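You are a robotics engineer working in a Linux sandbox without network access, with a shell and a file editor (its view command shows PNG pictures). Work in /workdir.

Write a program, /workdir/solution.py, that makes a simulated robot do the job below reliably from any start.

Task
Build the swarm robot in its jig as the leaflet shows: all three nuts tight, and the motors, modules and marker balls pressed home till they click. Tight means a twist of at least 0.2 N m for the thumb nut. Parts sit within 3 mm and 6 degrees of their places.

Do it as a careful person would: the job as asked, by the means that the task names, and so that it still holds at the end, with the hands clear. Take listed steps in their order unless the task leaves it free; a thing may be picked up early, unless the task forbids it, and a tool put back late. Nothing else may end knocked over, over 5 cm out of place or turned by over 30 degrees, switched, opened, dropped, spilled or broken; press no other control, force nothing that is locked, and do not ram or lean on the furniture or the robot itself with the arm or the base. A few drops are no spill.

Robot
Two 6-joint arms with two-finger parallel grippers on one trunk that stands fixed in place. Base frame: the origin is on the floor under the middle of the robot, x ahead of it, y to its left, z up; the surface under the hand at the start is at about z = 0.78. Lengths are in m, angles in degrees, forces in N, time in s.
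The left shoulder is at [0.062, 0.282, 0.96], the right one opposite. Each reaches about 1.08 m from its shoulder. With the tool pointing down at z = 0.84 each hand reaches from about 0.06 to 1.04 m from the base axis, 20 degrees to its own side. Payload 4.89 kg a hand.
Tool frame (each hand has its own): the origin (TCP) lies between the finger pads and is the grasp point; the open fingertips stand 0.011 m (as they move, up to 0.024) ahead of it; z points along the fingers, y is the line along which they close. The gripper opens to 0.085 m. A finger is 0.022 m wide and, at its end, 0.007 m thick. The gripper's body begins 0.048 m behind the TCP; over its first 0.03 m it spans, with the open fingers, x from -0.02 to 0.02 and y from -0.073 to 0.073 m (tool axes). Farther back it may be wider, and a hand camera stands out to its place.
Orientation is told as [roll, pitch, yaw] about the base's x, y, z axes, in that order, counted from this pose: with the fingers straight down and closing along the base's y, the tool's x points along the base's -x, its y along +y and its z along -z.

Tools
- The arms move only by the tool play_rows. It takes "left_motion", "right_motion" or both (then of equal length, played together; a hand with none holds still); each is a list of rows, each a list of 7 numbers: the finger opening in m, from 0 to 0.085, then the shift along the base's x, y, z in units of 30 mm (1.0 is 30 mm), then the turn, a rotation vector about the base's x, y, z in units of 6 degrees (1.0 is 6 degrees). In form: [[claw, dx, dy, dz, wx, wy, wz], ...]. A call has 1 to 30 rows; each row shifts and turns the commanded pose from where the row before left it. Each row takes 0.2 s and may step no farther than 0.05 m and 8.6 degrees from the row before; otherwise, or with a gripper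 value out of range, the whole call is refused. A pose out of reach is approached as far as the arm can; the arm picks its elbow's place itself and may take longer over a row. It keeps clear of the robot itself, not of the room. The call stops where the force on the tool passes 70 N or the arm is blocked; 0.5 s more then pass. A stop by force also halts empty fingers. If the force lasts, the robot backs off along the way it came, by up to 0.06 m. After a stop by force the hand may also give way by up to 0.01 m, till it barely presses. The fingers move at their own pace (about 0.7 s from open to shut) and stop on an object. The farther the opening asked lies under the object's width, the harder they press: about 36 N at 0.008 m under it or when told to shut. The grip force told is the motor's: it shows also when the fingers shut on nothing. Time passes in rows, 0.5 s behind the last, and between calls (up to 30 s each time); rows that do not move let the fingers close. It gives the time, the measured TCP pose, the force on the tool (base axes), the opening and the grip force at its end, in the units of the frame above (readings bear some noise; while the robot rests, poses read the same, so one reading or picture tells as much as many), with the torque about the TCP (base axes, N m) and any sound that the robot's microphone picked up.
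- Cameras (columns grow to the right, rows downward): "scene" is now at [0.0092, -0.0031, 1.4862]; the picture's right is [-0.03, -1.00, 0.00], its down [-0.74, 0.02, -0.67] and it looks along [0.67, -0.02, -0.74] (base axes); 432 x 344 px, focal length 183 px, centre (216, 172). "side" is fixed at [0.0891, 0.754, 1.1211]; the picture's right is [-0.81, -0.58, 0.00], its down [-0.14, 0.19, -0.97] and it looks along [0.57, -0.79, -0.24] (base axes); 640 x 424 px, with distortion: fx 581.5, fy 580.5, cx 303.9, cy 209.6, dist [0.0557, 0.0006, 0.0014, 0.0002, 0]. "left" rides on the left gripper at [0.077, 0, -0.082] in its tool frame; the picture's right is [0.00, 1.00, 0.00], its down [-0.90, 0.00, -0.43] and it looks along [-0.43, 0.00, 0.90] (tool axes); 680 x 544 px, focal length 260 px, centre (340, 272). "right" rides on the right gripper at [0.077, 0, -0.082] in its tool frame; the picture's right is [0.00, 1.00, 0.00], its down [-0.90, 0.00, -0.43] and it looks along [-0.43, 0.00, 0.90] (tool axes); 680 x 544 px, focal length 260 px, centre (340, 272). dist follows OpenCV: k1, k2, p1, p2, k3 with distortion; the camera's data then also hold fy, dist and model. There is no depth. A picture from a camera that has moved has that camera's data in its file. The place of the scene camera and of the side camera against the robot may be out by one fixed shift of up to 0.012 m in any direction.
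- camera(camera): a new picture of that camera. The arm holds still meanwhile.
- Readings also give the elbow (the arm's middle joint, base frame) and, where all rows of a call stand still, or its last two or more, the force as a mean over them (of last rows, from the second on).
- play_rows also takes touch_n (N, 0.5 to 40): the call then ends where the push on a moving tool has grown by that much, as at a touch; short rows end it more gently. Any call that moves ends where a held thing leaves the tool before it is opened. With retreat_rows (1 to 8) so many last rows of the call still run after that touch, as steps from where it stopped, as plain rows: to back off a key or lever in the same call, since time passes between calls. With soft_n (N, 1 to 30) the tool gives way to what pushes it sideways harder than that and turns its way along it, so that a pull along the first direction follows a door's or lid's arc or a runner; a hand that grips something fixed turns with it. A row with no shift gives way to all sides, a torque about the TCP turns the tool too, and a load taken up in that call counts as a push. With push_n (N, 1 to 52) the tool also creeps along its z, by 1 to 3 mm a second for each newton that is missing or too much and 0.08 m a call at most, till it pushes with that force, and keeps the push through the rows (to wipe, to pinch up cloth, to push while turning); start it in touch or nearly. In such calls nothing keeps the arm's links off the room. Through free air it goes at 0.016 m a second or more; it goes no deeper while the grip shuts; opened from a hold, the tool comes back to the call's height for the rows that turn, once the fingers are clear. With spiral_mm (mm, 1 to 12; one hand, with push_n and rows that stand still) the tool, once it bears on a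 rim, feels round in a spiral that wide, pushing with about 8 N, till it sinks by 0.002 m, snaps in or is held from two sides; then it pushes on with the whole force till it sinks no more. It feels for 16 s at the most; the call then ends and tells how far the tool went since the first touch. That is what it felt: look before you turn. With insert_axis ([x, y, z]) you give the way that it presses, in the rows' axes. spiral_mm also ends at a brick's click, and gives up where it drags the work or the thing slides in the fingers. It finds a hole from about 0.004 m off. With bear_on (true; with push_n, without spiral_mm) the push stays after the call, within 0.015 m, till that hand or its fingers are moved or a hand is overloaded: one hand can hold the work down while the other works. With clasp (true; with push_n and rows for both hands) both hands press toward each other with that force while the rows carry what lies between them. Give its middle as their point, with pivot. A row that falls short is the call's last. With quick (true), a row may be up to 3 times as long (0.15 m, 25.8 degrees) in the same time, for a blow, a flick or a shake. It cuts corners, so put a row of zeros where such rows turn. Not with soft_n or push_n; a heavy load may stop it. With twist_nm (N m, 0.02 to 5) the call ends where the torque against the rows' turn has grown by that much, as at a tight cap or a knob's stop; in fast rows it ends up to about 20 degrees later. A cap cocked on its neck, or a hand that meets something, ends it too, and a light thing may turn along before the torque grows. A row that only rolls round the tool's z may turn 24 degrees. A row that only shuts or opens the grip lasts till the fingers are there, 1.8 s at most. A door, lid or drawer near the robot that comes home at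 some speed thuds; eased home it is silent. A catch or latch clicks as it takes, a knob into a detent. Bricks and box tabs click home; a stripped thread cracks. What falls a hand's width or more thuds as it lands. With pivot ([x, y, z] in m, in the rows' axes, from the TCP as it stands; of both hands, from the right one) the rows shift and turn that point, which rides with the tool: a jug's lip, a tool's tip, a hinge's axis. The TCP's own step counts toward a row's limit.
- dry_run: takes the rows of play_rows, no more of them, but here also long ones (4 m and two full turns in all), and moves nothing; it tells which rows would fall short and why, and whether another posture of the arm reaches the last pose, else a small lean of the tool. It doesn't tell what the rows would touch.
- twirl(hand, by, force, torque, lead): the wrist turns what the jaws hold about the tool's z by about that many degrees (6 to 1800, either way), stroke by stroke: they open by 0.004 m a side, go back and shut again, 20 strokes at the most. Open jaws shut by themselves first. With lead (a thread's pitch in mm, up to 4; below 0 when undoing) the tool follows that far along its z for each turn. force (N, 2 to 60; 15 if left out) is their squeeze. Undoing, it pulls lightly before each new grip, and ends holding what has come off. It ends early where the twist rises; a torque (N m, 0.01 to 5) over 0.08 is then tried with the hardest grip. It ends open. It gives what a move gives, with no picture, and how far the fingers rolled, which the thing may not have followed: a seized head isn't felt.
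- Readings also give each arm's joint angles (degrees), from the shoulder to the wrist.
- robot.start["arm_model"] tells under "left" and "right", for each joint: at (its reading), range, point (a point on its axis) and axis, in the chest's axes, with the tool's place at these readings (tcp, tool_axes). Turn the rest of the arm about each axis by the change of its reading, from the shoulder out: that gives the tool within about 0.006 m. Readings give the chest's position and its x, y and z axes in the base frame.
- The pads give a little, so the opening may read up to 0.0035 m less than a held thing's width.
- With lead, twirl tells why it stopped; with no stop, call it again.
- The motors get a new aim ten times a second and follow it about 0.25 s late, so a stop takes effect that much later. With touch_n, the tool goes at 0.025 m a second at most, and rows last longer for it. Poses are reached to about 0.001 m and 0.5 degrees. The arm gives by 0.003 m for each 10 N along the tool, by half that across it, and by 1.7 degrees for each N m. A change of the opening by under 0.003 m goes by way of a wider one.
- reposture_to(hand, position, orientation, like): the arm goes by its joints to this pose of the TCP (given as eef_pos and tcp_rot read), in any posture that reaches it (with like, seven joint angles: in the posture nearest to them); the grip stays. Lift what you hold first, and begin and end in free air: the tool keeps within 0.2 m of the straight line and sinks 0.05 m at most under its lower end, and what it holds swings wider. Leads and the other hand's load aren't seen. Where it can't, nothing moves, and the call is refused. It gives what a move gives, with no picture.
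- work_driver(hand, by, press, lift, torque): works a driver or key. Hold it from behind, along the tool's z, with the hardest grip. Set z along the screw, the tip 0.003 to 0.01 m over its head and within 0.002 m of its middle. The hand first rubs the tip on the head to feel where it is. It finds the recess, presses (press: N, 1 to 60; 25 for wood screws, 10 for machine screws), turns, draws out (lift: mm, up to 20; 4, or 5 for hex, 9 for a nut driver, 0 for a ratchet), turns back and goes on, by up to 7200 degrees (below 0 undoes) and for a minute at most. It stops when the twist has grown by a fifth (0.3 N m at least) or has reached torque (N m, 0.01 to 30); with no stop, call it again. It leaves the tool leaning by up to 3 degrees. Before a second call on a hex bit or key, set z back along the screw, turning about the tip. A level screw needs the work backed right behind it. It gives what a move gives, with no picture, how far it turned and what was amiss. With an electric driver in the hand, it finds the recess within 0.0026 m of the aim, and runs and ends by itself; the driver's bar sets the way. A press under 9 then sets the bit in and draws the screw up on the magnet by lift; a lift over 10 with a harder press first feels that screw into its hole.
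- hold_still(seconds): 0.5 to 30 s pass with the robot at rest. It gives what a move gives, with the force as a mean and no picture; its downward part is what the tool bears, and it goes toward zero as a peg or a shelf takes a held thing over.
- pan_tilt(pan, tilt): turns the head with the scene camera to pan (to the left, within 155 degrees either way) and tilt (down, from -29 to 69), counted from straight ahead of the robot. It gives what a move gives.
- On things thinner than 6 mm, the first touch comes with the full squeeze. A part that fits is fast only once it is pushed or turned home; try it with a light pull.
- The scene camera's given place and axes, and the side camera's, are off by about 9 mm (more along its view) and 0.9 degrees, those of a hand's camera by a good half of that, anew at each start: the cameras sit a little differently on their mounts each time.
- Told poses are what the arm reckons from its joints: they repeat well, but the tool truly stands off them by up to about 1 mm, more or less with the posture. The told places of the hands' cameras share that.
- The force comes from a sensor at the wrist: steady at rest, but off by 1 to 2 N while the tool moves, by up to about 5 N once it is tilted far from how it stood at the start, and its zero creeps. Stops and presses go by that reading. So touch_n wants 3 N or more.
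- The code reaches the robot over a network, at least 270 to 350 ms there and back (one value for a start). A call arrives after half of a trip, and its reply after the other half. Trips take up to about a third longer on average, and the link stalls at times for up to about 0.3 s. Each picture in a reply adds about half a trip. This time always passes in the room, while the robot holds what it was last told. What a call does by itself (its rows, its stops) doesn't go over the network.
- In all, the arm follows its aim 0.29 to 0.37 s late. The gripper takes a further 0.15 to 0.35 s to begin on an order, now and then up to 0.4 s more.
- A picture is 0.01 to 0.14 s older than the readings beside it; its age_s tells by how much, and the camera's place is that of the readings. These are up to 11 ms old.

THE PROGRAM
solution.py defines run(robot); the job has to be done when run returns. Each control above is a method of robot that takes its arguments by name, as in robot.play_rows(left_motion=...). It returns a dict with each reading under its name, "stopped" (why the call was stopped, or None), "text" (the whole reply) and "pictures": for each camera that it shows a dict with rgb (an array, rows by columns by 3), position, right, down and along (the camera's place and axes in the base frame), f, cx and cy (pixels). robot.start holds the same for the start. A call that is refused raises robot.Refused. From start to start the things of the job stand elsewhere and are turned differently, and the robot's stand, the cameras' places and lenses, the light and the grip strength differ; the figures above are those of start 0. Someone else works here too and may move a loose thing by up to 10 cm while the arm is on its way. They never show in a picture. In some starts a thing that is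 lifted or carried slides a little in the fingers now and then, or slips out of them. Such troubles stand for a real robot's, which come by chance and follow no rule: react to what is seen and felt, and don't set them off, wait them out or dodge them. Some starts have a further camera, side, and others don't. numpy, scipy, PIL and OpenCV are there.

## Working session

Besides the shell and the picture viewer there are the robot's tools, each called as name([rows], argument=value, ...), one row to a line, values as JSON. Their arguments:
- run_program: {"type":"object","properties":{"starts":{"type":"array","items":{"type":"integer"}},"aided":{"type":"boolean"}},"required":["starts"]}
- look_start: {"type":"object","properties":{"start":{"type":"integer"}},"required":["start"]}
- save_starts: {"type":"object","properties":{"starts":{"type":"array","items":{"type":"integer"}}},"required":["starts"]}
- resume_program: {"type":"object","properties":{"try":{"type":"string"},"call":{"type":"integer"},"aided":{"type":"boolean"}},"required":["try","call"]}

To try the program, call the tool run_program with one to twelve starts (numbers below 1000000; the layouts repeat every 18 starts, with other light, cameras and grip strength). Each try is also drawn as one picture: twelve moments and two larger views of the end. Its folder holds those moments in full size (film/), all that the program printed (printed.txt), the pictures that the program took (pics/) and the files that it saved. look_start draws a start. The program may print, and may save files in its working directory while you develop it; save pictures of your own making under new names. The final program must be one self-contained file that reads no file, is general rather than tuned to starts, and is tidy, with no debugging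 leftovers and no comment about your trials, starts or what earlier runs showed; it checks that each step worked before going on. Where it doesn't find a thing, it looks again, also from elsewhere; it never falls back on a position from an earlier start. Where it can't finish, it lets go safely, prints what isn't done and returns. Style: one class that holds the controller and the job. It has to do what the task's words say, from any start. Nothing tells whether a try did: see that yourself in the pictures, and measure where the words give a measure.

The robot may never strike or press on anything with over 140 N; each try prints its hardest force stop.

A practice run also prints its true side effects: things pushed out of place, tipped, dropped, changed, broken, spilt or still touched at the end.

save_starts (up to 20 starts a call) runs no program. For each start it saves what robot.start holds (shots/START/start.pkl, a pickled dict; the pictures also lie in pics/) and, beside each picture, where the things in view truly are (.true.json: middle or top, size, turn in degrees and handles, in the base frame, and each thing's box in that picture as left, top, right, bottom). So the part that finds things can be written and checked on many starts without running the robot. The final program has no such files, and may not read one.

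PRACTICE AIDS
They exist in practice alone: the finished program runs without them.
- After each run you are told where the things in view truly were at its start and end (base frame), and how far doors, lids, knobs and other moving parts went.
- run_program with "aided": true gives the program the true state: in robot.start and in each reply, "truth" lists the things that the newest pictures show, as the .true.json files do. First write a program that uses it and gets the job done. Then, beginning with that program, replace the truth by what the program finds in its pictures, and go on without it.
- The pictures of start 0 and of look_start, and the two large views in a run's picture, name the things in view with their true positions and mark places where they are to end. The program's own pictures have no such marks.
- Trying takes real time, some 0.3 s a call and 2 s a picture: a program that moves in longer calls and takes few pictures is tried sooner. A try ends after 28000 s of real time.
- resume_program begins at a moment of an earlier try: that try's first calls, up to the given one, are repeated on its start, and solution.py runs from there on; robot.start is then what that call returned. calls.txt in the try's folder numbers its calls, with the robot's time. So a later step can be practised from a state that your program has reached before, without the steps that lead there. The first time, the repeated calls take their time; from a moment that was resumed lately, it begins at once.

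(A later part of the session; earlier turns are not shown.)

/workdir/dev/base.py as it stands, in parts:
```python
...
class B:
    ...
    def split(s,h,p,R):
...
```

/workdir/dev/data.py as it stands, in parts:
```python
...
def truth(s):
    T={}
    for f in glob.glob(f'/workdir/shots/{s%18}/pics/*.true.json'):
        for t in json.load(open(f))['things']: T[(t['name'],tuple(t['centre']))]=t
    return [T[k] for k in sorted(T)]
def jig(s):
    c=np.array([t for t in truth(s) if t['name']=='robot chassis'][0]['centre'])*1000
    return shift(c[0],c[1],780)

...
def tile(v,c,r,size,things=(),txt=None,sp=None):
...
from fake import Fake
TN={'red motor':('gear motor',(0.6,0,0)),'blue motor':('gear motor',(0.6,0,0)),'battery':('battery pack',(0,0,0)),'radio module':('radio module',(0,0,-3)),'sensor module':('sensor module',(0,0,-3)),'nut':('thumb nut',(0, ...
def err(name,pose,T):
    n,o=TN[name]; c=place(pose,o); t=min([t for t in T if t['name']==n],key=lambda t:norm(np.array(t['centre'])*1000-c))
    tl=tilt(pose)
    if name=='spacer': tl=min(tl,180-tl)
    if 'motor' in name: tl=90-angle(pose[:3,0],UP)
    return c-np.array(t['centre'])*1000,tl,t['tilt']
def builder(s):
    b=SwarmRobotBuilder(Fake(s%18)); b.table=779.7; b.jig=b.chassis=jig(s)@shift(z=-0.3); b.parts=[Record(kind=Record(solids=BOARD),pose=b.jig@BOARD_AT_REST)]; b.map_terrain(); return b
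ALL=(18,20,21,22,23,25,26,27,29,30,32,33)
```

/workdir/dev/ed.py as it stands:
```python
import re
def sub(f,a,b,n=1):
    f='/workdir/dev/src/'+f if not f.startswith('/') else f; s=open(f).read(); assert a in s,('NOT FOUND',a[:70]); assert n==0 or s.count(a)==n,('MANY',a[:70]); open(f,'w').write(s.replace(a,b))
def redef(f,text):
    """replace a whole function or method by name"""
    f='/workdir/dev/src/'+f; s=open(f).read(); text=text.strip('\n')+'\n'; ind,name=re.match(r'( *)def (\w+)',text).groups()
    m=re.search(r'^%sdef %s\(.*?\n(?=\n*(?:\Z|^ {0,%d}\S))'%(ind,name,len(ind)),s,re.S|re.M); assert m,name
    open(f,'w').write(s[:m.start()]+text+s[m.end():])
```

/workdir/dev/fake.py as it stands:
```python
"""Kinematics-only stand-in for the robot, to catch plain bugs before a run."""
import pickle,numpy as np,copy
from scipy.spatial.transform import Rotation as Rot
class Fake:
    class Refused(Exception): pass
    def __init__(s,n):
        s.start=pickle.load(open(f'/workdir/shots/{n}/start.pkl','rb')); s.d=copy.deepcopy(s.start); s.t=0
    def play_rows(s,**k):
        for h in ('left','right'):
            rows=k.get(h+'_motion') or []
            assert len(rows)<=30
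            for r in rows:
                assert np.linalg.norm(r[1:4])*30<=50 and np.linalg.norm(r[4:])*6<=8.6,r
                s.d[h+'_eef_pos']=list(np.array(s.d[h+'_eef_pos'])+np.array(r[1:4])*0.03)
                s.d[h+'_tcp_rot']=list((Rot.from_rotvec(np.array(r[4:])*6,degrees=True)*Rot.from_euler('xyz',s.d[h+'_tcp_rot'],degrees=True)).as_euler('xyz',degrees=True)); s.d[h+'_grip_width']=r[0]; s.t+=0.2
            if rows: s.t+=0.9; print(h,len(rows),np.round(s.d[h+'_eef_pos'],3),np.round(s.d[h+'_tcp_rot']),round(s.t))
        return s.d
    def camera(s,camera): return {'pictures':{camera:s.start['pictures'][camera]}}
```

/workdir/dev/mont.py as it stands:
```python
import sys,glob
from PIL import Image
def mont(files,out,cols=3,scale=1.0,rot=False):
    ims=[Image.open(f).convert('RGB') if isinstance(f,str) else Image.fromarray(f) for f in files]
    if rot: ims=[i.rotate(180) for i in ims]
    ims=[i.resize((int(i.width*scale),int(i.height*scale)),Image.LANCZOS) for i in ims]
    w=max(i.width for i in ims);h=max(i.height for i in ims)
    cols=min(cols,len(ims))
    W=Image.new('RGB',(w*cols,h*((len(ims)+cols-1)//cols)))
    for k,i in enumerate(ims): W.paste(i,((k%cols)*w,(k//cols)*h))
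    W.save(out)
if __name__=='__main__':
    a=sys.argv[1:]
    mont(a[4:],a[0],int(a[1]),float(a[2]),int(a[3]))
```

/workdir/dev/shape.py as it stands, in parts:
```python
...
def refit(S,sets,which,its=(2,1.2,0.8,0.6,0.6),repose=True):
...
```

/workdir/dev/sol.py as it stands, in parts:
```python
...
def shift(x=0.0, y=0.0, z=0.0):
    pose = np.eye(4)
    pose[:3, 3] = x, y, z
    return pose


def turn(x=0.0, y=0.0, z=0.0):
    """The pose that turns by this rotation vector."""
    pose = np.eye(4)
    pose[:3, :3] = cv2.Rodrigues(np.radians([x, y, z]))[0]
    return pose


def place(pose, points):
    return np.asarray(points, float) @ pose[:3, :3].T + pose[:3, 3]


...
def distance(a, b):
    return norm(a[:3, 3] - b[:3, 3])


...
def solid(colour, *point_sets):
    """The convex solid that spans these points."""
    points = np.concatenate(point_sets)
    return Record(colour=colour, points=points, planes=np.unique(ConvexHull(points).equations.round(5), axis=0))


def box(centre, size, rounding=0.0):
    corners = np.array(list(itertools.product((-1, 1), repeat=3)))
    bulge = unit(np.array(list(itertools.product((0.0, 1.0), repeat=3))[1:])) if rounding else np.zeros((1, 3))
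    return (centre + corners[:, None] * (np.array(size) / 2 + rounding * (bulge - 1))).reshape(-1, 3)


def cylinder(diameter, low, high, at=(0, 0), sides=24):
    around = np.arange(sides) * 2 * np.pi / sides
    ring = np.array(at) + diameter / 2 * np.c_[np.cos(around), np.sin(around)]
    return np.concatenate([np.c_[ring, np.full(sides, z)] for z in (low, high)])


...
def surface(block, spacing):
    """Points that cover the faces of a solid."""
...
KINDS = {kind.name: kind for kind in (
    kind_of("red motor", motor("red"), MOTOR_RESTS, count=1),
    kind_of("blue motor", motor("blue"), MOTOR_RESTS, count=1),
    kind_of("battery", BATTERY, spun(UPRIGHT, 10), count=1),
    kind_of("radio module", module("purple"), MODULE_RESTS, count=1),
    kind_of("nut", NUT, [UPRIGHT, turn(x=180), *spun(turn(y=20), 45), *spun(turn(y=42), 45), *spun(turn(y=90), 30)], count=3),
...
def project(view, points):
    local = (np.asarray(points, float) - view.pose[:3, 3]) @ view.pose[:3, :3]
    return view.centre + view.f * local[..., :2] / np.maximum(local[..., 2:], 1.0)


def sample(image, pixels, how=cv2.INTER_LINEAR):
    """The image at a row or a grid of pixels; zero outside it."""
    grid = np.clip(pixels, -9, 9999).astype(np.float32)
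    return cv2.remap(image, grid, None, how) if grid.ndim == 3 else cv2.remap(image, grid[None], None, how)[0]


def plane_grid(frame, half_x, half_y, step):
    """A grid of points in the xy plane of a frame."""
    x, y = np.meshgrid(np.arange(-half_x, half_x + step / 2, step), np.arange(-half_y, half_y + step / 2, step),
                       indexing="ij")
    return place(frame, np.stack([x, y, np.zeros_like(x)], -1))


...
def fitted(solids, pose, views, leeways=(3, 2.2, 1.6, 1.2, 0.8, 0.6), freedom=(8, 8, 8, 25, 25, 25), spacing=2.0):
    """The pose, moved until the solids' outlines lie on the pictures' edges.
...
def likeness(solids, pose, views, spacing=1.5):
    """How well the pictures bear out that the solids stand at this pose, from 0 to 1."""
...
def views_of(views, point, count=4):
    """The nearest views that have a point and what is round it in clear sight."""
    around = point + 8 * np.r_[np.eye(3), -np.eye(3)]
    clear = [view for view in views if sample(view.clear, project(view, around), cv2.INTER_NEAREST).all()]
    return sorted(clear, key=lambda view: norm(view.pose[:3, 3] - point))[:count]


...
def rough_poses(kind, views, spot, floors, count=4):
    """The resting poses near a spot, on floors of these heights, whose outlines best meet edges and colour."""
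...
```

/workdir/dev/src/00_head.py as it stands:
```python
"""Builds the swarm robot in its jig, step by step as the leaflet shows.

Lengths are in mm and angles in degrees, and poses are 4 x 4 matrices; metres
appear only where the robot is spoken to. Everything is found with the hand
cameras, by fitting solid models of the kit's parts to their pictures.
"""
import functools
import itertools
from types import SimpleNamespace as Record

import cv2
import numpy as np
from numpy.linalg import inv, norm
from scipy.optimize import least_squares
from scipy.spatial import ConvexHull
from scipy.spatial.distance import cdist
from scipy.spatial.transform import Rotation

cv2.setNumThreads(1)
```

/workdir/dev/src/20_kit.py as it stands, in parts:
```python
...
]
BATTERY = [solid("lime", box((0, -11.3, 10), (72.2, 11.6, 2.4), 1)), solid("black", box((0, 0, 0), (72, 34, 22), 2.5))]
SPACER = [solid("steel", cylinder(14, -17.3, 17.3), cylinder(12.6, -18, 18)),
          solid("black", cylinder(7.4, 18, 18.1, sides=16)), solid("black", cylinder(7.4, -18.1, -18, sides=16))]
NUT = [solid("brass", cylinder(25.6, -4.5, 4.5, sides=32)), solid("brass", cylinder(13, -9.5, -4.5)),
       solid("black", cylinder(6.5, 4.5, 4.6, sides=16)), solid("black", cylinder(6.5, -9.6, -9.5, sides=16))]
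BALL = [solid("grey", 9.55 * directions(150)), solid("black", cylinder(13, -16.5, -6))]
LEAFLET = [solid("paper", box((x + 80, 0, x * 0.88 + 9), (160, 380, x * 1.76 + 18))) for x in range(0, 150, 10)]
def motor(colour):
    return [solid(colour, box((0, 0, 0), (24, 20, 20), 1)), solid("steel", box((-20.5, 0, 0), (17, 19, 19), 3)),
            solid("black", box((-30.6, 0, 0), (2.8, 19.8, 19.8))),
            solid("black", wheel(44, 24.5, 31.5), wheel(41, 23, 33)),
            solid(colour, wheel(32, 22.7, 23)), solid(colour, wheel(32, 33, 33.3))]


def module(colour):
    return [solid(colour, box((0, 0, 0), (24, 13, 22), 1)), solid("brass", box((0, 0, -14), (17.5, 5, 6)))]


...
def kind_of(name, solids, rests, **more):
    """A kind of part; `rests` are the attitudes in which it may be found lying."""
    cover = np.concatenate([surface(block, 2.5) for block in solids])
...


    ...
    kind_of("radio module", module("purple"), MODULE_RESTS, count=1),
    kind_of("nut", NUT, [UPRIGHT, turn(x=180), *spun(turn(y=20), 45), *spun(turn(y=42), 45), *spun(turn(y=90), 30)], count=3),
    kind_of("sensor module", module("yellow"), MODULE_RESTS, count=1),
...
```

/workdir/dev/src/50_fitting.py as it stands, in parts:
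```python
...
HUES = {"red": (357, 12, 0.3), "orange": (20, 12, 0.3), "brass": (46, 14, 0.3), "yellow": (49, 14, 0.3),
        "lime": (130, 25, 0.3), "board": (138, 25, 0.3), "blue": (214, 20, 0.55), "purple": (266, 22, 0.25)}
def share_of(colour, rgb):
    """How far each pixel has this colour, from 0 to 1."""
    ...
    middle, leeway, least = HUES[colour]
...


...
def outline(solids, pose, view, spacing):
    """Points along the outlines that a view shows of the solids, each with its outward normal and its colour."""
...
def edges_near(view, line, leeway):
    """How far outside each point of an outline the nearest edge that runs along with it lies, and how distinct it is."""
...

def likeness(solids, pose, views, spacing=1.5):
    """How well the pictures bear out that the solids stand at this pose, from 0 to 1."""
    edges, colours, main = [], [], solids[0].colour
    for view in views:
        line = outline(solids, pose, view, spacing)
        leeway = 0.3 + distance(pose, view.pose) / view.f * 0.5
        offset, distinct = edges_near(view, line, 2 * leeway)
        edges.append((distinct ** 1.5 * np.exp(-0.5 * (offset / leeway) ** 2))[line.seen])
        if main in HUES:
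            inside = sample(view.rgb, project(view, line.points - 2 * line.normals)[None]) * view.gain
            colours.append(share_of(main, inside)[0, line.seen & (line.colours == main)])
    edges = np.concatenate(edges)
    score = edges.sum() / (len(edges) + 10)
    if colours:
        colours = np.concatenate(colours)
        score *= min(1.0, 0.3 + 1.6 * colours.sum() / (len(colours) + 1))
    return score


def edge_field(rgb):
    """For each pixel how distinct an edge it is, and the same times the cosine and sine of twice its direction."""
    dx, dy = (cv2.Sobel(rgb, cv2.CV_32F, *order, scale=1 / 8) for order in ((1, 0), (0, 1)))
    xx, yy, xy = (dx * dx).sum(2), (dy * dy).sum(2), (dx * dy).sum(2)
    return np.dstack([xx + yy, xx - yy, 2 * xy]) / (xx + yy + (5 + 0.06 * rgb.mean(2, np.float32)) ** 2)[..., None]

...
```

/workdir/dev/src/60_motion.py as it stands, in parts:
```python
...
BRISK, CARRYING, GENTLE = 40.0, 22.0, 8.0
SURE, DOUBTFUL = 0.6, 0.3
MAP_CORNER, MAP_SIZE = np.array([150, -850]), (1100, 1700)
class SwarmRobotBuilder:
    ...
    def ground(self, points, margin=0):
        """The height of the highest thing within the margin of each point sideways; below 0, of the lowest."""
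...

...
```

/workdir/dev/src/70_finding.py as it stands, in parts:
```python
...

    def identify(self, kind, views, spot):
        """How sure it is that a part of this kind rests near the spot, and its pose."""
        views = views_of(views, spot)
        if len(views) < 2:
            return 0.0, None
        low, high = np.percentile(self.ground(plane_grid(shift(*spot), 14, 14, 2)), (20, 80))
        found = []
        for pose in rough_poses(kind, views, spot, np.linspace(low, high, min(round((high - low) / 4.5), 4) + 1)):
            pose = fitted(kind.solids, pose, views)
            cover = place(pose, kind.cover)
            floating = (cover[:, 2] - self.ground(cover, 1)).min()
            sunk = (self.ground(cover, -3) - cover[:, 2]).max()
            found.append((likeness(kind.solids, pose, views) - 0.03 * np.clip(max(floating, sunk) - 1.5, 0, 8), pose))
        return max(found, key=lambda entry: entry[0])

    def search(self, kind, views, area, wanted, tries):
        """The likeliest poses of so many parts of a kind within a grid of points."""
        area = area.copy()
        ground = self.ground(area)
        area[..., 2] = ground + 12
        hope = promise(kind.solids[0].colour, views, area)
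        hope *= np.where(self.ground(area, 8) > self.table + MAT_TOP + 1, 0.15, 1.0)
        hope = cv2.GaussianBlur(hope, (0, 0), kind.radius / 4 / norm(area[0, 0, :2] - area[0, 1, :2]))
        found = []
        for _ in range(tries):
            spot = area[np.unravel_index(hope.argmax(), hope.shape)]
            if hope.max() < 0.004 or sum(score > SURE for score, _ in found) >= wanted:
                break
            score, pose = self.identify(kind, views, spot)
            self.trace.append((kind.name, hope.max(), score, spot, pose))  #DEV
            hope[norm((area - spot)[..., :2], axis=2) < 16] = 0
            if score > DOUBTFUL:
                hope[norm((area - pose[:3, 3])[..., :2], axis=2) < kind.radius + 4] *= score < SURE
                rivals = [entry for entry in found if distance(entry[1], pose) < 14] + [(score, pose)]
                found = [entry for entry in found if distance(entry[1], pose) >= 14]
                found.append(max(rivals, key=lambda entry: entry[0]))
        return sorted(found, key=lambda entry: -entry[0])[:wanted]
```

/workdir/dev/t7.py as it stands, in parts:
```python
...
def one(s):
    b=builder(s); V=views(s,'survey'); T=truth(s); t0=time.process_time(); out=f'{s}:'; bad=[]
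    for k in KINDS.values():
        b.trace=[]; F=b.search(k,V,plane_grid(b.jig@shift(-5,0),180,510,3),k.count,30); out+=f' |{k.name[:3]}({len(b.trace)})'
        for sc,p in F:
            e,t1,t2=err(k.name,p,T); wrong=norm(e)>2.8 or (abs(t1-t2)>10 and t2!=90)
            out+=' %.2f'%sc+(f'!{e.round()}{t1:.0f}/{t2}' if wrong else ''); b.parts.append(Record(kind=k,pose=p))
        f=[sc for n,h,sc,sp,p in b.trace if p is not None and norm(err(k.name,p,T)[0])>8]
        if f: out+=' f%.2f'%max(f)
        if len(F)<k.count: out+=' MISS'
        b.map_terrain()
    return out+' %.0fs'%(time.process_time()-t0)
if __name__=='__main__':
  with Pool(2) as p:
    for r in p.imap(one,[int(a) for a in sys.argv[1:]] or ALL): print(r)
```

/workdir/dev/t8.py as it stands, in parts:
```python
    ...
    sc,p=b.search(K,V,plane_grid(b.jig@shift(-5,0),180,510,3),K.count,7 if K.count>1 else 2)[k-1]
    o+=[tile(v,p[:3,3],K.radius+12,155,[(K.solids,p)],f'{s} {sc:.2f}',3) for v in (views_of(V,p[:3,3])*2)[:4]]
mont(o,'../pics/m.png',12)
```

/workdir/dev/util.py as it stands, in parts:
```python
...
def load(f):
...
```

```bash
cd /workdir/dev; python3 - <<'E'
from ed import *
sub('70_finding.py','    def identify(','    def settled(self):\n        pass\n\n    def identify(')
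redef('70_finding.py','''
    def settled(self, kind, pose, views):
        """How sure it is that a part rests at about this pose, and its exact pose."""
        pose = fitted(kind.solids, pose, views)
        cover = place(pose, kind.cover)
        floating = (cover[:, 2] - self.ground(cover, 1)).min()
        sunk = (self.ground(cover, -3) - cover[:, 2]).max()
        return likeness(kind.solids, pose, views) - 0.03 * np.clip(max(floating, sunk) - 1.5, 0, 8), pose
''')
redef('70_finding.py','''
    def identify(self, kind, views, spot):
        """How sure it is that a part of this kind rests near the spot, and its pose."""
        views = views_of(views, spot)
        if len(views) < 2:
            return 0.0, None
        low, high = np.percentile(self.ground(plane_grid(shift(*spot), kind.radius, kind.radius, 2)), (15, 75))
        floors = np.linspace(low, high, min(round((high - low) / 4.5), 4) + 1)
        best, guesses = (0.0, None), rough_poses(kind, views, spot, floors)
        for _ in range(3):
            score, pose = max((self.settled(kind, guess, views) for guess in guesses), key=FIRST)
            improved, best = score > max(best[0] + 0.02, 0.8 * DOUBTFUL), max(best, (score, pose), key=FIRST)
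            if not improved:
                break
            guesses = [pose @ turn(*nudge) for nudge in np.r_[np.eye(3), -np.eye(3)] * 330 / kind.radius]
        return best
''')
sub('70_finding.py','key=lambda entry: entry[0]','key=FIRST')
sub('70_finding.py','key=lambda entry: -entry[0]','key=FIRST, reverse=True')
sub('60_motion.py','SURE, DOUBTFUL = 0.6, 0.3','SURE, DOUBTFUL = 0.5, 0.3\nFIRST = operator.itemgetter(0)')
sub('00_head.py','import itertools\n','import itertools\nimport operator\n')
E
./build.sh dev/collect.py; cat > t9.py <<'E'
from data import *
from multiprocessing import Pool
def kindof(t,s):
    if t['name']=='gear motor': return 'red motor' if t['centre'][1]*1000>jig(s)[1,3] else 'blue motor'
    return ([k for k in KINDS if TN[k][0]==t['name']]+[None])[0]
def one(s):
    b=builder(s); T=truth(s); R=[]; rng=np.random.default_rng(s)
    for t in T:
        n=kindof(t,s); c=np.array(t['centre'])*1000
        V=n and views(s,'close_%s_%d_%d_%d'%(t['name'].replace(' ',''),*c.round()))
        if not V or (s==20 and V[0].hand=='right'): continue
        K=KINDS[n]; t0=time.process_time(); F=b.search(K,V,plane_grid(shift(*c),21,21,3),1,2)
        sc,p=F[0] if F else (0,shift(*c)); e,t1,t2=err(n,p,T)
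        if t2==94: t2=12
        R.append((n,s,sc,e,t1-t2,time.process_time()-t0,[tile(v,p[:3,3],K.radius+10,155,[(K.solids,p)],f'{s} {sc:.2f}',3) for v in V]))
    for h in (0,1):
      Q=[r for r in R if (r[0] in('blue motor','ball','sensor module'))==h]
    return R
if __name__=='__main__':
  with Pool(2) as p: R=sum(p.map(one,[int(a) for a in sys.argv[1:]] or ALL),[])
  for n in KINDS:
    Q=[r for r in R if r[0]==n]; E=np.array([r[3] for r in Q]); print(n.ljust(14),len(Q),'score',np.percentile([r[2] for r in Q],(0,10,50)),'err',E.mean(0),E.std(0),'tilt',np.percentile(np.abs([r[4] for r in Q]),(50,90,100)),'%.1fs'%np.mean([r[5] for r in Q]))
  R.sort(key=lambda r:r[2]-0.1*max(0,norm(r[3])-2.5)-0.02*max(0,abs(r[4])-6)); mont(sum([r[6] for r in R[:12]],[]),'../pics/m.png',12)
  print([(r[1],r[3].round().tolist(),round(r[4])) for r in R[:12]])
E
export OMP_NUM_THREADS=1 OPENBLAS_NUM_THREADS=1; time python3 t9.py
```

```text
red motor      12 score [0.48 0.49 0.56] err [ 0.07  0.18 -0.56] [1.03 0.67 0.59] tilt [ 0.32  0.62 77.98] 1.4s
blue motor     11 score [0.48 0.52 0.59] err [ 0.19 -0.01 -0.28] [0.64 0.81 0.48] tilt [0.5  0.6  0.71] 1.2s
battery        12 score [0.57 0.6  0.64] err [ 0.35  0.14 -1.27] [0.79 0.7  0.62] tilt [1.08 1.29 1.52] 0.8s
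radio module   12 score [0.39 0.42 0.51] err [ 0.17 -0.01 -0.88] [0.95 0.79 0.51] tilt [1.43 2.34 3.64] 0.6s
nut            21 score [0.4  0.5  0.57] err [ 0.46  0.24 -1.3 ] [0.97 0.6  0.68] tilt [1.2  2.79 4.86] 0.5s
sensor module  11 score [0.56 0.57 0.62] err [ 0.01  0.07 -0.2 ] [0.57 0.54 0.33] tilt [0.89 1.69 1.72] 0.5s
ball           15 score [0.41 0.43 0.51] err [-0.02  0.07  0.17] [0.7  0.74 0.56] tilt [1.03 4.86 7.6 ] 0.6s
spacer         18 score [0.41 0.51 0.6 ] err [ 0.06  0.04 -0.39] [0.85 0.55 0.58] tilt [0.4  1.19 1.95] 0.7s
[(23, [1.0, 2.0, 1.0], -78), (18, [0.0, -2.0, -1.0], 4), (30, [1.0, 0.0, -1.0], -5), (23, [-0.0, 1.0, -0.0], -8), (23, [-0.0, 2.0, 1.0], 1), (21, [-1.0, -1.0, 0.0], 1), (27, [3.0, 1.0, -2.0], 1), (33, [1.0, 1.0, -0.0], 2), (27, [2.0, 0.0, -1.0], 1), (26, [1.0, 0.0, -1.0], -2), (18, [-2.0, -1.0, -0.0], 5), (27, [1.0, 1.0, -2.0], 0)]
real	0m46.688s
user	1m27.642s
sys	0m1.696s
```

View /workdir/pics/m.png

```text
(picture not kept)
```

```bash
cd /workdir
cd dev; cat > t10.py <<'E'
from shape import *
from t9 import kindof
sets={}
for s in ALL:
    b=builder(s)
    for t in truth(s):
        n=kindof(t,s); c=np.array(t['centre'])*1000
        V=n and views(s,'close_%s_%d_%d_%d'%(t['name'].replace(' ',''),*c.round()))
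        if not V or (s==20 and V[0].hand=='right') or n not in sys.argv[1:]: continue
        sets.setdefault(n,[]).append([V,b.search(KINDS[n],V,plane_grid(shift(*c),21,21,3),1,2)[0][1],s,t])
for n,A in sets.items():
    print(n); S=KINDS[n].solids
    for it in range(3):
        import io,contextlib
        with contextlib.redirect_stdout(io.StringIO() if it<2 else sys.stdout): S=refit(S,A,range(len(S)),(1.2,0.8),False)
        for a in A: a[1]=fitted(S,a[1],a[0],(1,0.6))
    print(np.mean([likeness(S,a[1],a[0]) for a in A]),'truth in model',np.mean([place(inv(a[1]),np.array(a[3]['centre'])*1000-[0,0,0.3]) for a in A],0))
E
export OMP_NUM_THREADS=1 OPENBLAS_NUM_THREADS=1; python3 t10.py nut ball battery > /tmp/a & python3 t10.py spacer 'red motor' 'radio module' 'sensor module' > /tmp/b; wait; cat /tmp/a /tmp/b
```

```text
battery
0 lime c [ -0.03 -11.28] size [70.91 10.7 ] z [ 8.29 11.01]
1 black c [ 0.01 -0.16] size [71.62 33.63] z [-10.27  11.16]
0.7190306826293998 truth in model [-0.14 -0.12  0.85]
ball
0 grey c [-0.1   0.08] size [18.39 18.68] z [-9.16  9.56]
1 black c [0.02 0.06] size [13.04 12.81] z [-16.55  -6.  ]
0.5316250112158669 truth in model [-0.13  0.23 -4.04]
nut
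0 brass c [0.02 0.01] size [25.35 25.35] z [-4.56  4.6 ]
1 brass c [ 0.31 -0.12] size [12.75 13.03] z [-9.4  -4.47]
2 black c [-0.13  0.07] size [7.27 7.2 ] z [4.37 4.43]
3 black c [-0.11  0.11] size [6.37 6.38] z [-9.36 -9.29]
0.5305759861030954 truth in model [ 0.17  0.25 -1.37]
red motor
0 red c [0.01 0.  ] size [23.68 19.57] z [-10.18  10.12]
1 steel c [-20.78   0.01] size [16.51 19.12] z [-9.64  9.19]
2 black c [-30.58   0.04] size [ 2.19 19.35] z [-9.46 10.04]
3 black c [28.01 -0.04] size [ 9.42 43.53] z [-22.17  22.37]
4 red c [22.84 -0.04] size [ 0.52 32.27] z [-16.33  16.52]
5 red c [33.24 -0.02] size [ 0.4  32.47] z [-16.25  16.74]
0.5886355960611026 truth in model [ 0.93 -0.07  0.12]
radio module
0 purple c [-0.05  0.04] size [23.61 12.6 ] z [-10.71  11.  ]
1 brass c [0.17 0.11] size [17.55  5.09] z [-16.67 -11.11]
0.5155185242772917 truth in model [ 0.    0.1  -2.54]
sensor module
0 yellow c [-0.01  0.01] size [23.68 12.85] z [-11.08  11.02]
1 brass c [-0.04  0.13] size [17.39  4.97] z [-16.69 -10.97]
0.6197146035346722 truth in model [-0.07  0.   -3.08]
spacer
0 steel c [-0.   -0.02] size [13.89 13.81] z [-18.13  18.39]
1 black c [ 0.04 -0.02] size [6.89 6.96] z [17.28 17.71]
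2 black c [-0.26  0.11] size [7.25 7.44] z [-18.29 -17.96]
0.582904945174413 truth in model [-0.12 -0.02  0.11]
```

```bash
cd /workdir/dev; python3 - <<'E'
from ed import *
f='20_kit.py'
sub(f,'(72.2, 11.6, 2.4), 1)), solid("black", box((0, 0, 0), (72, 34, 22), 2.5))','(71.6, 11.2, 2.4), 1)), solid("black", box((0, 0, 0), (71.8, 33.8, 22), 3))')
sub(f,'''cylinder(25.6, -4.5, 4.5, sides=32)), solid("brass", cylinder(13, -9.5, -4.5)),
       solid("black", cylinder(6.5, 4.5, 4.6, sides=16)), solid("black", cylinder(6.5, -9.6, -9.5, sides=16))]''','''cylinder(25.4, -4.5, 4.5, sides=32)), solid("brass", cylinder(13, -8.7, -4.5)),
       solid("black", cylinder(7.2, 4.5, 4.6, sides=16)), solid("black", cylinder(6.8, -8.8, -8.7, sides=16))]''')
sub(f,'9.55 * directions','9.5 * directions')
sub(f,'cylinder(7.4,','cylinder(7.1,',2)
sub(f,'(24, 20, 20), 1)','(23.8, 19.8, 19.8), 1)'); sub(f,'(24, 13, 22), 1)','(23.8, 12.8, 21.9), 1)'); sub(f,'(2.8, 19.8, 19.8)','(2.4, 19.5, 19.5)')
sub('/workdir/dev/data.py',"('thumb nut',(0,0,-2.5))","('thumb nut',(0,0,-1.5))")
sub('60_motion.py','SURE, DOUBTFUL = 0.5, 0.3','SURE, DOUBTFUL = 0.48, 0.3')
sub('/workdir/dev/t7.py',"k.count,30)","k.count,2+6*k.count if k.name in('ball','spacer') else 2+2*k.count)")
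sub('/workdir/dev/t7.py',"        if f: out","        bad+=[(sc,[tile(v,p[:3,3],k.radius+10,155,[(k.solids,p)],f'{s} {n} {sc:.2f}',3) for v in views_of(V,sp)[:2]]) for n,h,sc,sp,p in b.trace if p is not None and norm(err(k.name,p,T)[0])>8 and s!=20]\n        if f: out")
sub('/workdir/dev/t7.py',"process_time()-t0)\n","process_time()-t0),bad\n")
sub('/workdir/dev/t7.py',"    for r in p.imap(one,[int(a) for a in sys.argv[1:]] or ALL): print(r)","    B=[]\n    for r,bad in p.imap(one,[int(a) for a in sys.argv[1:]] or ALL): print(r); B+=bad\n  B.sort(key=lambda a:-a[0]); mont(sum([a[1] for a in B[:18]],[]),'../pics/m.png',12)")
sub('/workdir/dev/t7.py',"and t2!=90","and not('motor' in k.name and t2>80)")
E
./build.sh dev/collect.py; export OMP_NUM_THREADS=1 OPENBLAS_NUM_THREADS=1; time python3 t7.py
```

```text
18: |red(1) 0.52 |blu(2) 0.62 f0.08 |bat(1) 0.75 |rad(4) 0.43 |nut(5) 0.63 0.61 0.60 f0.30 |sen(1) 0.68 |bal(9) 0.62![-1.  0.  0.]69/80 0.58 0.56 f0.39 |spa(7) 0.61 0.60 0.58 f0.41 18s
20: |red(1) 0.56 |blu(1) 0.56![-1. -1. -3.]3/3 |bat(1) 0.78 |rad(1) 0.52 |nut(8) 0.51 0.50 0.46![-23. 279.   4.]86/0 f0.46 |sen(4) f0.28 MISS |bal(20) 0.51 0.43 0.33![-109.  618.   -5.]87/0 f0.33 |spa(9) 0.58 0.56 0.53![-216.  145.   -8.]80/0 f0.53 16s
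21: |red(4) 0.47 |blu(1) 0.60 |bat(1) 0.53 |rad(1) 0.58 |nut(3) 0.55 0.54 0.52 |sen(1) 0.53 |bal(12) 0.64 0.56 0.51 f0.29 |spa(9) 0.58 0.57 0.52 f0.40 18s
22: |red(1) 0.51 |blu(1) 0.59 |bat(1) 0.68 |rad(1) 0.55 |nut(3) 0.66 0.56 0.49 |sen(1) 0.62 |bal(8) 0.70 0.60 0.56 f0.30 |spa(7) 0.59 0.57 0.55 f0.32 11s
23: |red(1) 0.59 |blu(1) 0.63 |bat(1) 0.60 |rad(4) 0.47 |nut(4) 0.64 0.59 0.52![  -8. -606.    5.]80/20 f0.52 |sen(4) 0.33![ -0. 661.  -7.]91/0 f0.33 |bal(13) 0.70 0.60 0.56 f0.33 |spa(10) 0.66 0.58 0.50![ -3. 223. -11.]83/0 f0.50 19s
25: |red(1) 0.60 |blu(2) 0.65 f0.21 |bat(1) 0.76 |rad(1) 0.51 |nut(3) 0.66 0.63 0.59 |sen(1) 0.66 |bal(13) 0.75 0.68 0.58 f0.30 |spa(12) 0.59 0.58 0.52 f0.42 16s
26: |red(1) 0.57 |blu(4) 0.48 f0.11 |bat(1) 0.79 |rad(4) 0.47 |nut(4) 0.61 0.60 0.59 f0.26 |sen(1) 0.64 |bal(10) 0.61 0.58 0.56 f0.33 |spa(10) 0.71 0.67 0.48![ 25. -13.   4.]76/0 f0.48 17s
27: |red(1) 0.61 |blu(1) 0.58 |bat(1) 0.74 |rad(1) 0.50 |nut(4) 0.64 0.57 0.53 f0.23 |sen(1) 0.65 |bal(11) 0.61![ 1. -1.  2.]29/0 0.61 0.60 f0.28 |spa(11) 0.61 0.53 0.48 f0.34 13s
29: |red(1) 0.55 |blu(1) 0.56 |bat(1) 0.74 |rad(1) 0.59 |nut(4) 0.65 0.62 0.58 f0.32 |sen(1) 0.69 |bal(9) 0.69 0.66 0.64 f0.38 |spa(8) 0.77 0.68 0.66 f0.48 14s
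30: |red(1) 0.60 |blu(1) 0.57 |bat(1) 0.61 |rad(1) 0.56 |nut(8) 0.62 0.58 0.36 f0.35 |sen(1) 0.66 |bal(15) 0.73 0.70 0.56 f0.34 |spa(9) 0.62 0.59 0.56 f0.46 19s
32: |red(1) 0.52 |blu(1) 0.52 |bat(1) 0.72 |rad(1) 0.52 |nut(4) 0.61 0.61 0.61 f0.34 |sen(1) 0.65 |bal(9) 0.65 0.63 0.55 f0.41 |spa(5) 0.74 0.64 0.50![  18. -138.    7.]89/90 f0.50 13s
33: |red(1) 0.59 |blu(1) 0.51 |bat(1) 0.54 |rad(1) 0.52 |nut(8) 0.61 0.56 0.48 f0.40 |sen(2) 0.62 f0.29 |bal(12) 0.70 0.63 0.56 f0.29 |spa(12) 0.71 0.62 0.59 f0.47 16s
real	1m41.387s
user	3m9.175s
sys	0m1.867s
```

View /workdir/pics/m.png

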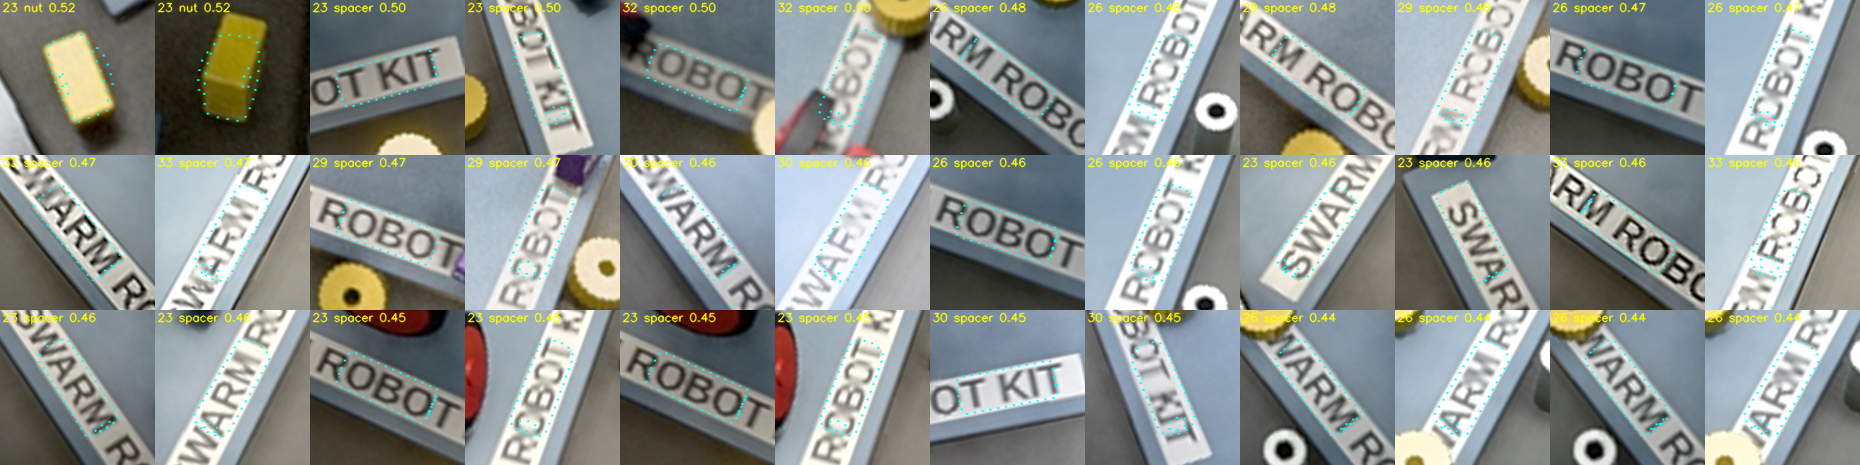

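```bash
cd /workdir/dev; python3 - <<'E'
from ed import *
redef('50_fitting.py','''
def likeness(solids, pose, views, spacing=1.5):
    """How well the pictures bear out that the solids stand at this pose, from 0 to 1.

    Their outlines must lie on edges, and the first solid must show its hue or, if it has none, a plain surface.
    """
    edges, faces, main = [], [], solids[0].colour
    for view in views:
        line = outline(solids, pose, view, spacing)
        leeway = 0.3 + distance(pose, view.pose) / view.f * 0.5
        offset, distinct = edges_near(view, line, 2 * leeway)
        edges.append((distinct ** 1.5 * np.exp(-0.5 * (offset / leeway) ** 2))[line.seen])
        depths = np.array([2.0] if main in HUES else [3.0, 5.5])[:, None, None]
        inside = sample(view.rgb, project(view, line.points - depths * line.normals)) * view.gain
        if main in HUES:
            share = share_of(main, inside)[0]
        else:
            shade = np.log(inside.mean(2) + 25)
            share = np.exp(-np.abs(shade - np.roll(shade, 1, 1)).max(0) / 0.06)
        faces.append(share[line.seen & (line.owners == 0)])
    edges, faces = np.concatenate(edges), np.concatenate(faces)
    likeness.last = faces.mean()  #DEV
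    return edges.sum() / (len(edges) + 10) * min(1.0, 0.25 + 1.7 * faces.sum() / (len(faces) + 1))
''')
s=open('src/20_kit.py').read().split('\n'); i=[k for k,l in enumerate(s) if 'kind_of("nut"' in l][0]; s[i],s[i+1]=s[i+1],s[i]; open('src/20_kit.py','w').write('\n'.join(s))
sub('70_finding.py','330 / kind.radius','max(10, 45 - 1.4 * kind.radius)')
sub('/workdir/dev/t7.py',"out+=' %.2f'%sc+","likeness(k.solids,p,views_of(V,p[:3,3])); out+=' %.2f'%sc+('/%.2f'%likeness.last if likeness.last<0.45 else '')+")
E
./build.sh dev/collect.py; export OMP_NUM_THREADS=1 OPENBLAS_NUM_THREADS=1; time python3 t7.py
```

```text
18: |red(1) 0.52 |blu(2) 0.62 f0.11 |bat(1) 0.75 |rad(4) 0.43 |sen(1) 0.68 |nut(3) 0.63 0.61 0.60 |bal(9) 0.61![-1.  0.  0.]67/80 0.58 0.56 f0.39 |spa(7) 0.61 0.60 0.59 f0.35 18s
20: |red(1) 0.56 |blu(1) 0.56![-1. -1. -3.]3/3 |bat(1) 0.78 |rad(1) 0.52 |sen(4) 0.31![ 90. 468.   2.]87/90 f0.31 |nut(8) 0.50 0.45![-23. 279.   5.]86/0 0.32![-23. 304.   5.]90/0 f0.45 |bal(20) 0.51 0.43 0.31![-143.  512.  -11.]87/0 f0.31 |spa(15) 0.54 0.51/0.38 0.49/0.37 f0.30 23s
21: |red(4) 0.47 |blu(1) 0.60 |bat(1) 0.53 |rad(1) 0.57 |sen(3) 0.53 f0.28 |nut(3) 0.54 0.54 0.52 |bal(12) 0.64 0.56 0.50 f0.27 |spa(20) 0.52/0.39 0.52/0.39 0.48/0.39 f0.29 22s
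22: |red(1) 0.51 |blu(1) 0.59 |bat(1) 0.68 |rad(1) 0.55 |sen(4) 0.35![284. 238.   1.]88/0 f0.35 |nut(8) 0.66 0.49 0.32/0.45![-32. -84.  -1.]94/0 f0.32 |bal(8) 0.70 0.60 0.56 f0.27 |spa(7) 0.59/0.43 0.55 0.52/0.39 f0.32 15s
23: |red(1) 0.59 |blu(1) 0.62 |bat(1) 0.59 |rad(4) 0.47 |sen(2) 0.75 f0.19 |nut(3) 0.67 0.64 0.59 |bal(13) 0.70 0.60 0.56 f0.28 |spa(12) 0.62/0.41 0.53/0.40 0.49/0.35 f0.36 13s
25: |red(1) 0.60 |blu(2) 0.64 f0.23 |bat(1) 0.76 |rad(1) 0.51 |sen(4) 0.66 f0.37 |nut(3) 0.66 0.62 0.59 |bal(13) 0.76 0.68 0.55 f0.28 |spa(12) 0.59 0.59 0.52 f0.33 14s
26: |red(1) 0.57 |blu(4) 0.48 f0.17 |bat(1) 0.79 |rad(4) 0.48 |sen(3) 0.64 f0.35 |nut(3) 0.61 0.60 0.58 |bal(10) 0.61 0.58 0.56 f0.26 |spa(12) 0.68/0.36 0.61/0.39 0.58/0.38 f0.39 17s
27: |red(1) 0.61 |blu(1) 0.58 |bat(1) 0.74 |rad(1) 0.49 |sen(2) 0.65 f0.07 |nut(3) 0.64 0.56 0.53 |bal(11) 0.61![ 1. -1.  2.]30/0 0.61 0.60 f0.28 |spa(11) 0.62 0.53 0.48 f0.34 13s
29: |red(1) 0.55 |blu(1) 0.56 |bat(1) 0.74 |rad(1) 0.59 |sen(2) 0.69 f0.37 |nut(3) 0.65 0.62 0.58 |bal(9) 0.69 0.65 0.64 f0.38 |spa(9) 0.77 0.68 0.66 f0.33 11s
30: |red(1) 0.60 |blu(1) 0.57 |bat(1) 0.61 |rad(1) 0.57 |sen(4) 0.66 f0.33 |nut(8) 0.62 0.59 0.37 f0.06 |bal(15) 0.73 0.70 0.56 f0.31 |spa(9) 0.60/0.42 0.58/0.44 0.55/0.44 f0.38 17s
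32: |red(1) 0.52 |blu(1) 0.52 |bat(1) 0.72 |rad(1) 0.52 |sen(1) 0.65 |nut(3) 0.62 0.61 0.61 |bal(9) 0.65 0.63 0.55 f0.41 |spa(6) 0.73 0.67/0.42 0.60/0.41 f0.26 11s
33: |red(1) 0.59 |blu(1) 0.51 |bat(1) 0.54 |rad(1) 0.52 |sen(4) f0.23 MISS |nut(8) 0.61 0.56 0.48 f0.41 |bal(12) 0.70 0.63 0.56 f0.26 |spa(13) 0.62/0.37 0.55/0.41 0.52/0.36 f0.39 12s
real	1m40.573s
user	3m7.501s
sys	0m1.767s
```

```bash
cd /workdir/dev; ls ../runs/006_start13/p_* | sed 's/.*p_//;s/.pkl//' | tr '\n' ' '; cat > t11.py <<'E'
from data import *
o=[]
for f in sorted(glob.glob('../runs/006_start13/p_*hover*')):
    r=pickle.load(open(f,'rb')); p=list(r['pictures'].values())[0]; o.append(cv2.resize((255*(p['rgb'][240:400,260:420]/255)**0.6).astype(np.uint8),(264,264),interpolation=cv2.INTER_CUBIC))
o=[o[i] for i in (0,2,3,6,7,10,12)]
mont(o,'/tmp/a.png',7,1,True)
V=views(25,'survey'); L=cv2.resize(V[1].rgb[::-1,::-1][40:240,100:560],None,fx=1.6,fy=1.6,interpolation=cv2.INTER_CUBIC)
f=sorted(glob.glob('../runs/006_start13/p_*done*'))[11]; r=pickle.load(open(f,'rb')); p=list(r['pictures'].values())[0]
from PIL import Image
W=Image.new('RGB',(1848,264+330)); W.paste(Image.open('/tmp/a.png'),(0,0)); W.paste(Image.fromarray(p['rgb'][::-1,::-1][120:450]),(0,264)); W.save('../pics/m.png')
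E
python3 t11.py; ls ../pics ../runs/002_start0
```

```text
001_pre 002_held 003_hover 004_done 005_pre 006_held 007_hover 008_done 009_pre 010_held 011_hover 012_done 013_pre 014_held 015_hover 016_done 017_pre 018_held 019_hover 020_done 021_pre 022_held 023_hover 024_done 025_pre 026_held 027_hover 028_done 029_pre 030_held 031_hover 032_done 033_pre 034_held 035_hover 036_done 037_pre 038_held 039_hover 040_done 041_pre 042_held 043_hover 044_done 045_pre 046_held 047_hover 048_done 049_pre 050_held 051_hover 052_done 053_pre 054_held 055_hover 056_done 057_pre 058_held 059_hover 060_done ../pics:
m.png
m2.png

../runs/002_start0:
calls.txt
film
film.png
p_001_right.pkl
p_002_right.pkl
p_003_right.pkl
p_004_right.pkl
p_005_right.pkl
p_006_right.pkl
p_007_right.pkl
p_008_right.pkl
p_009_right.pkl
p_010_right.pkl
pics
printed.txt
solution.py
```

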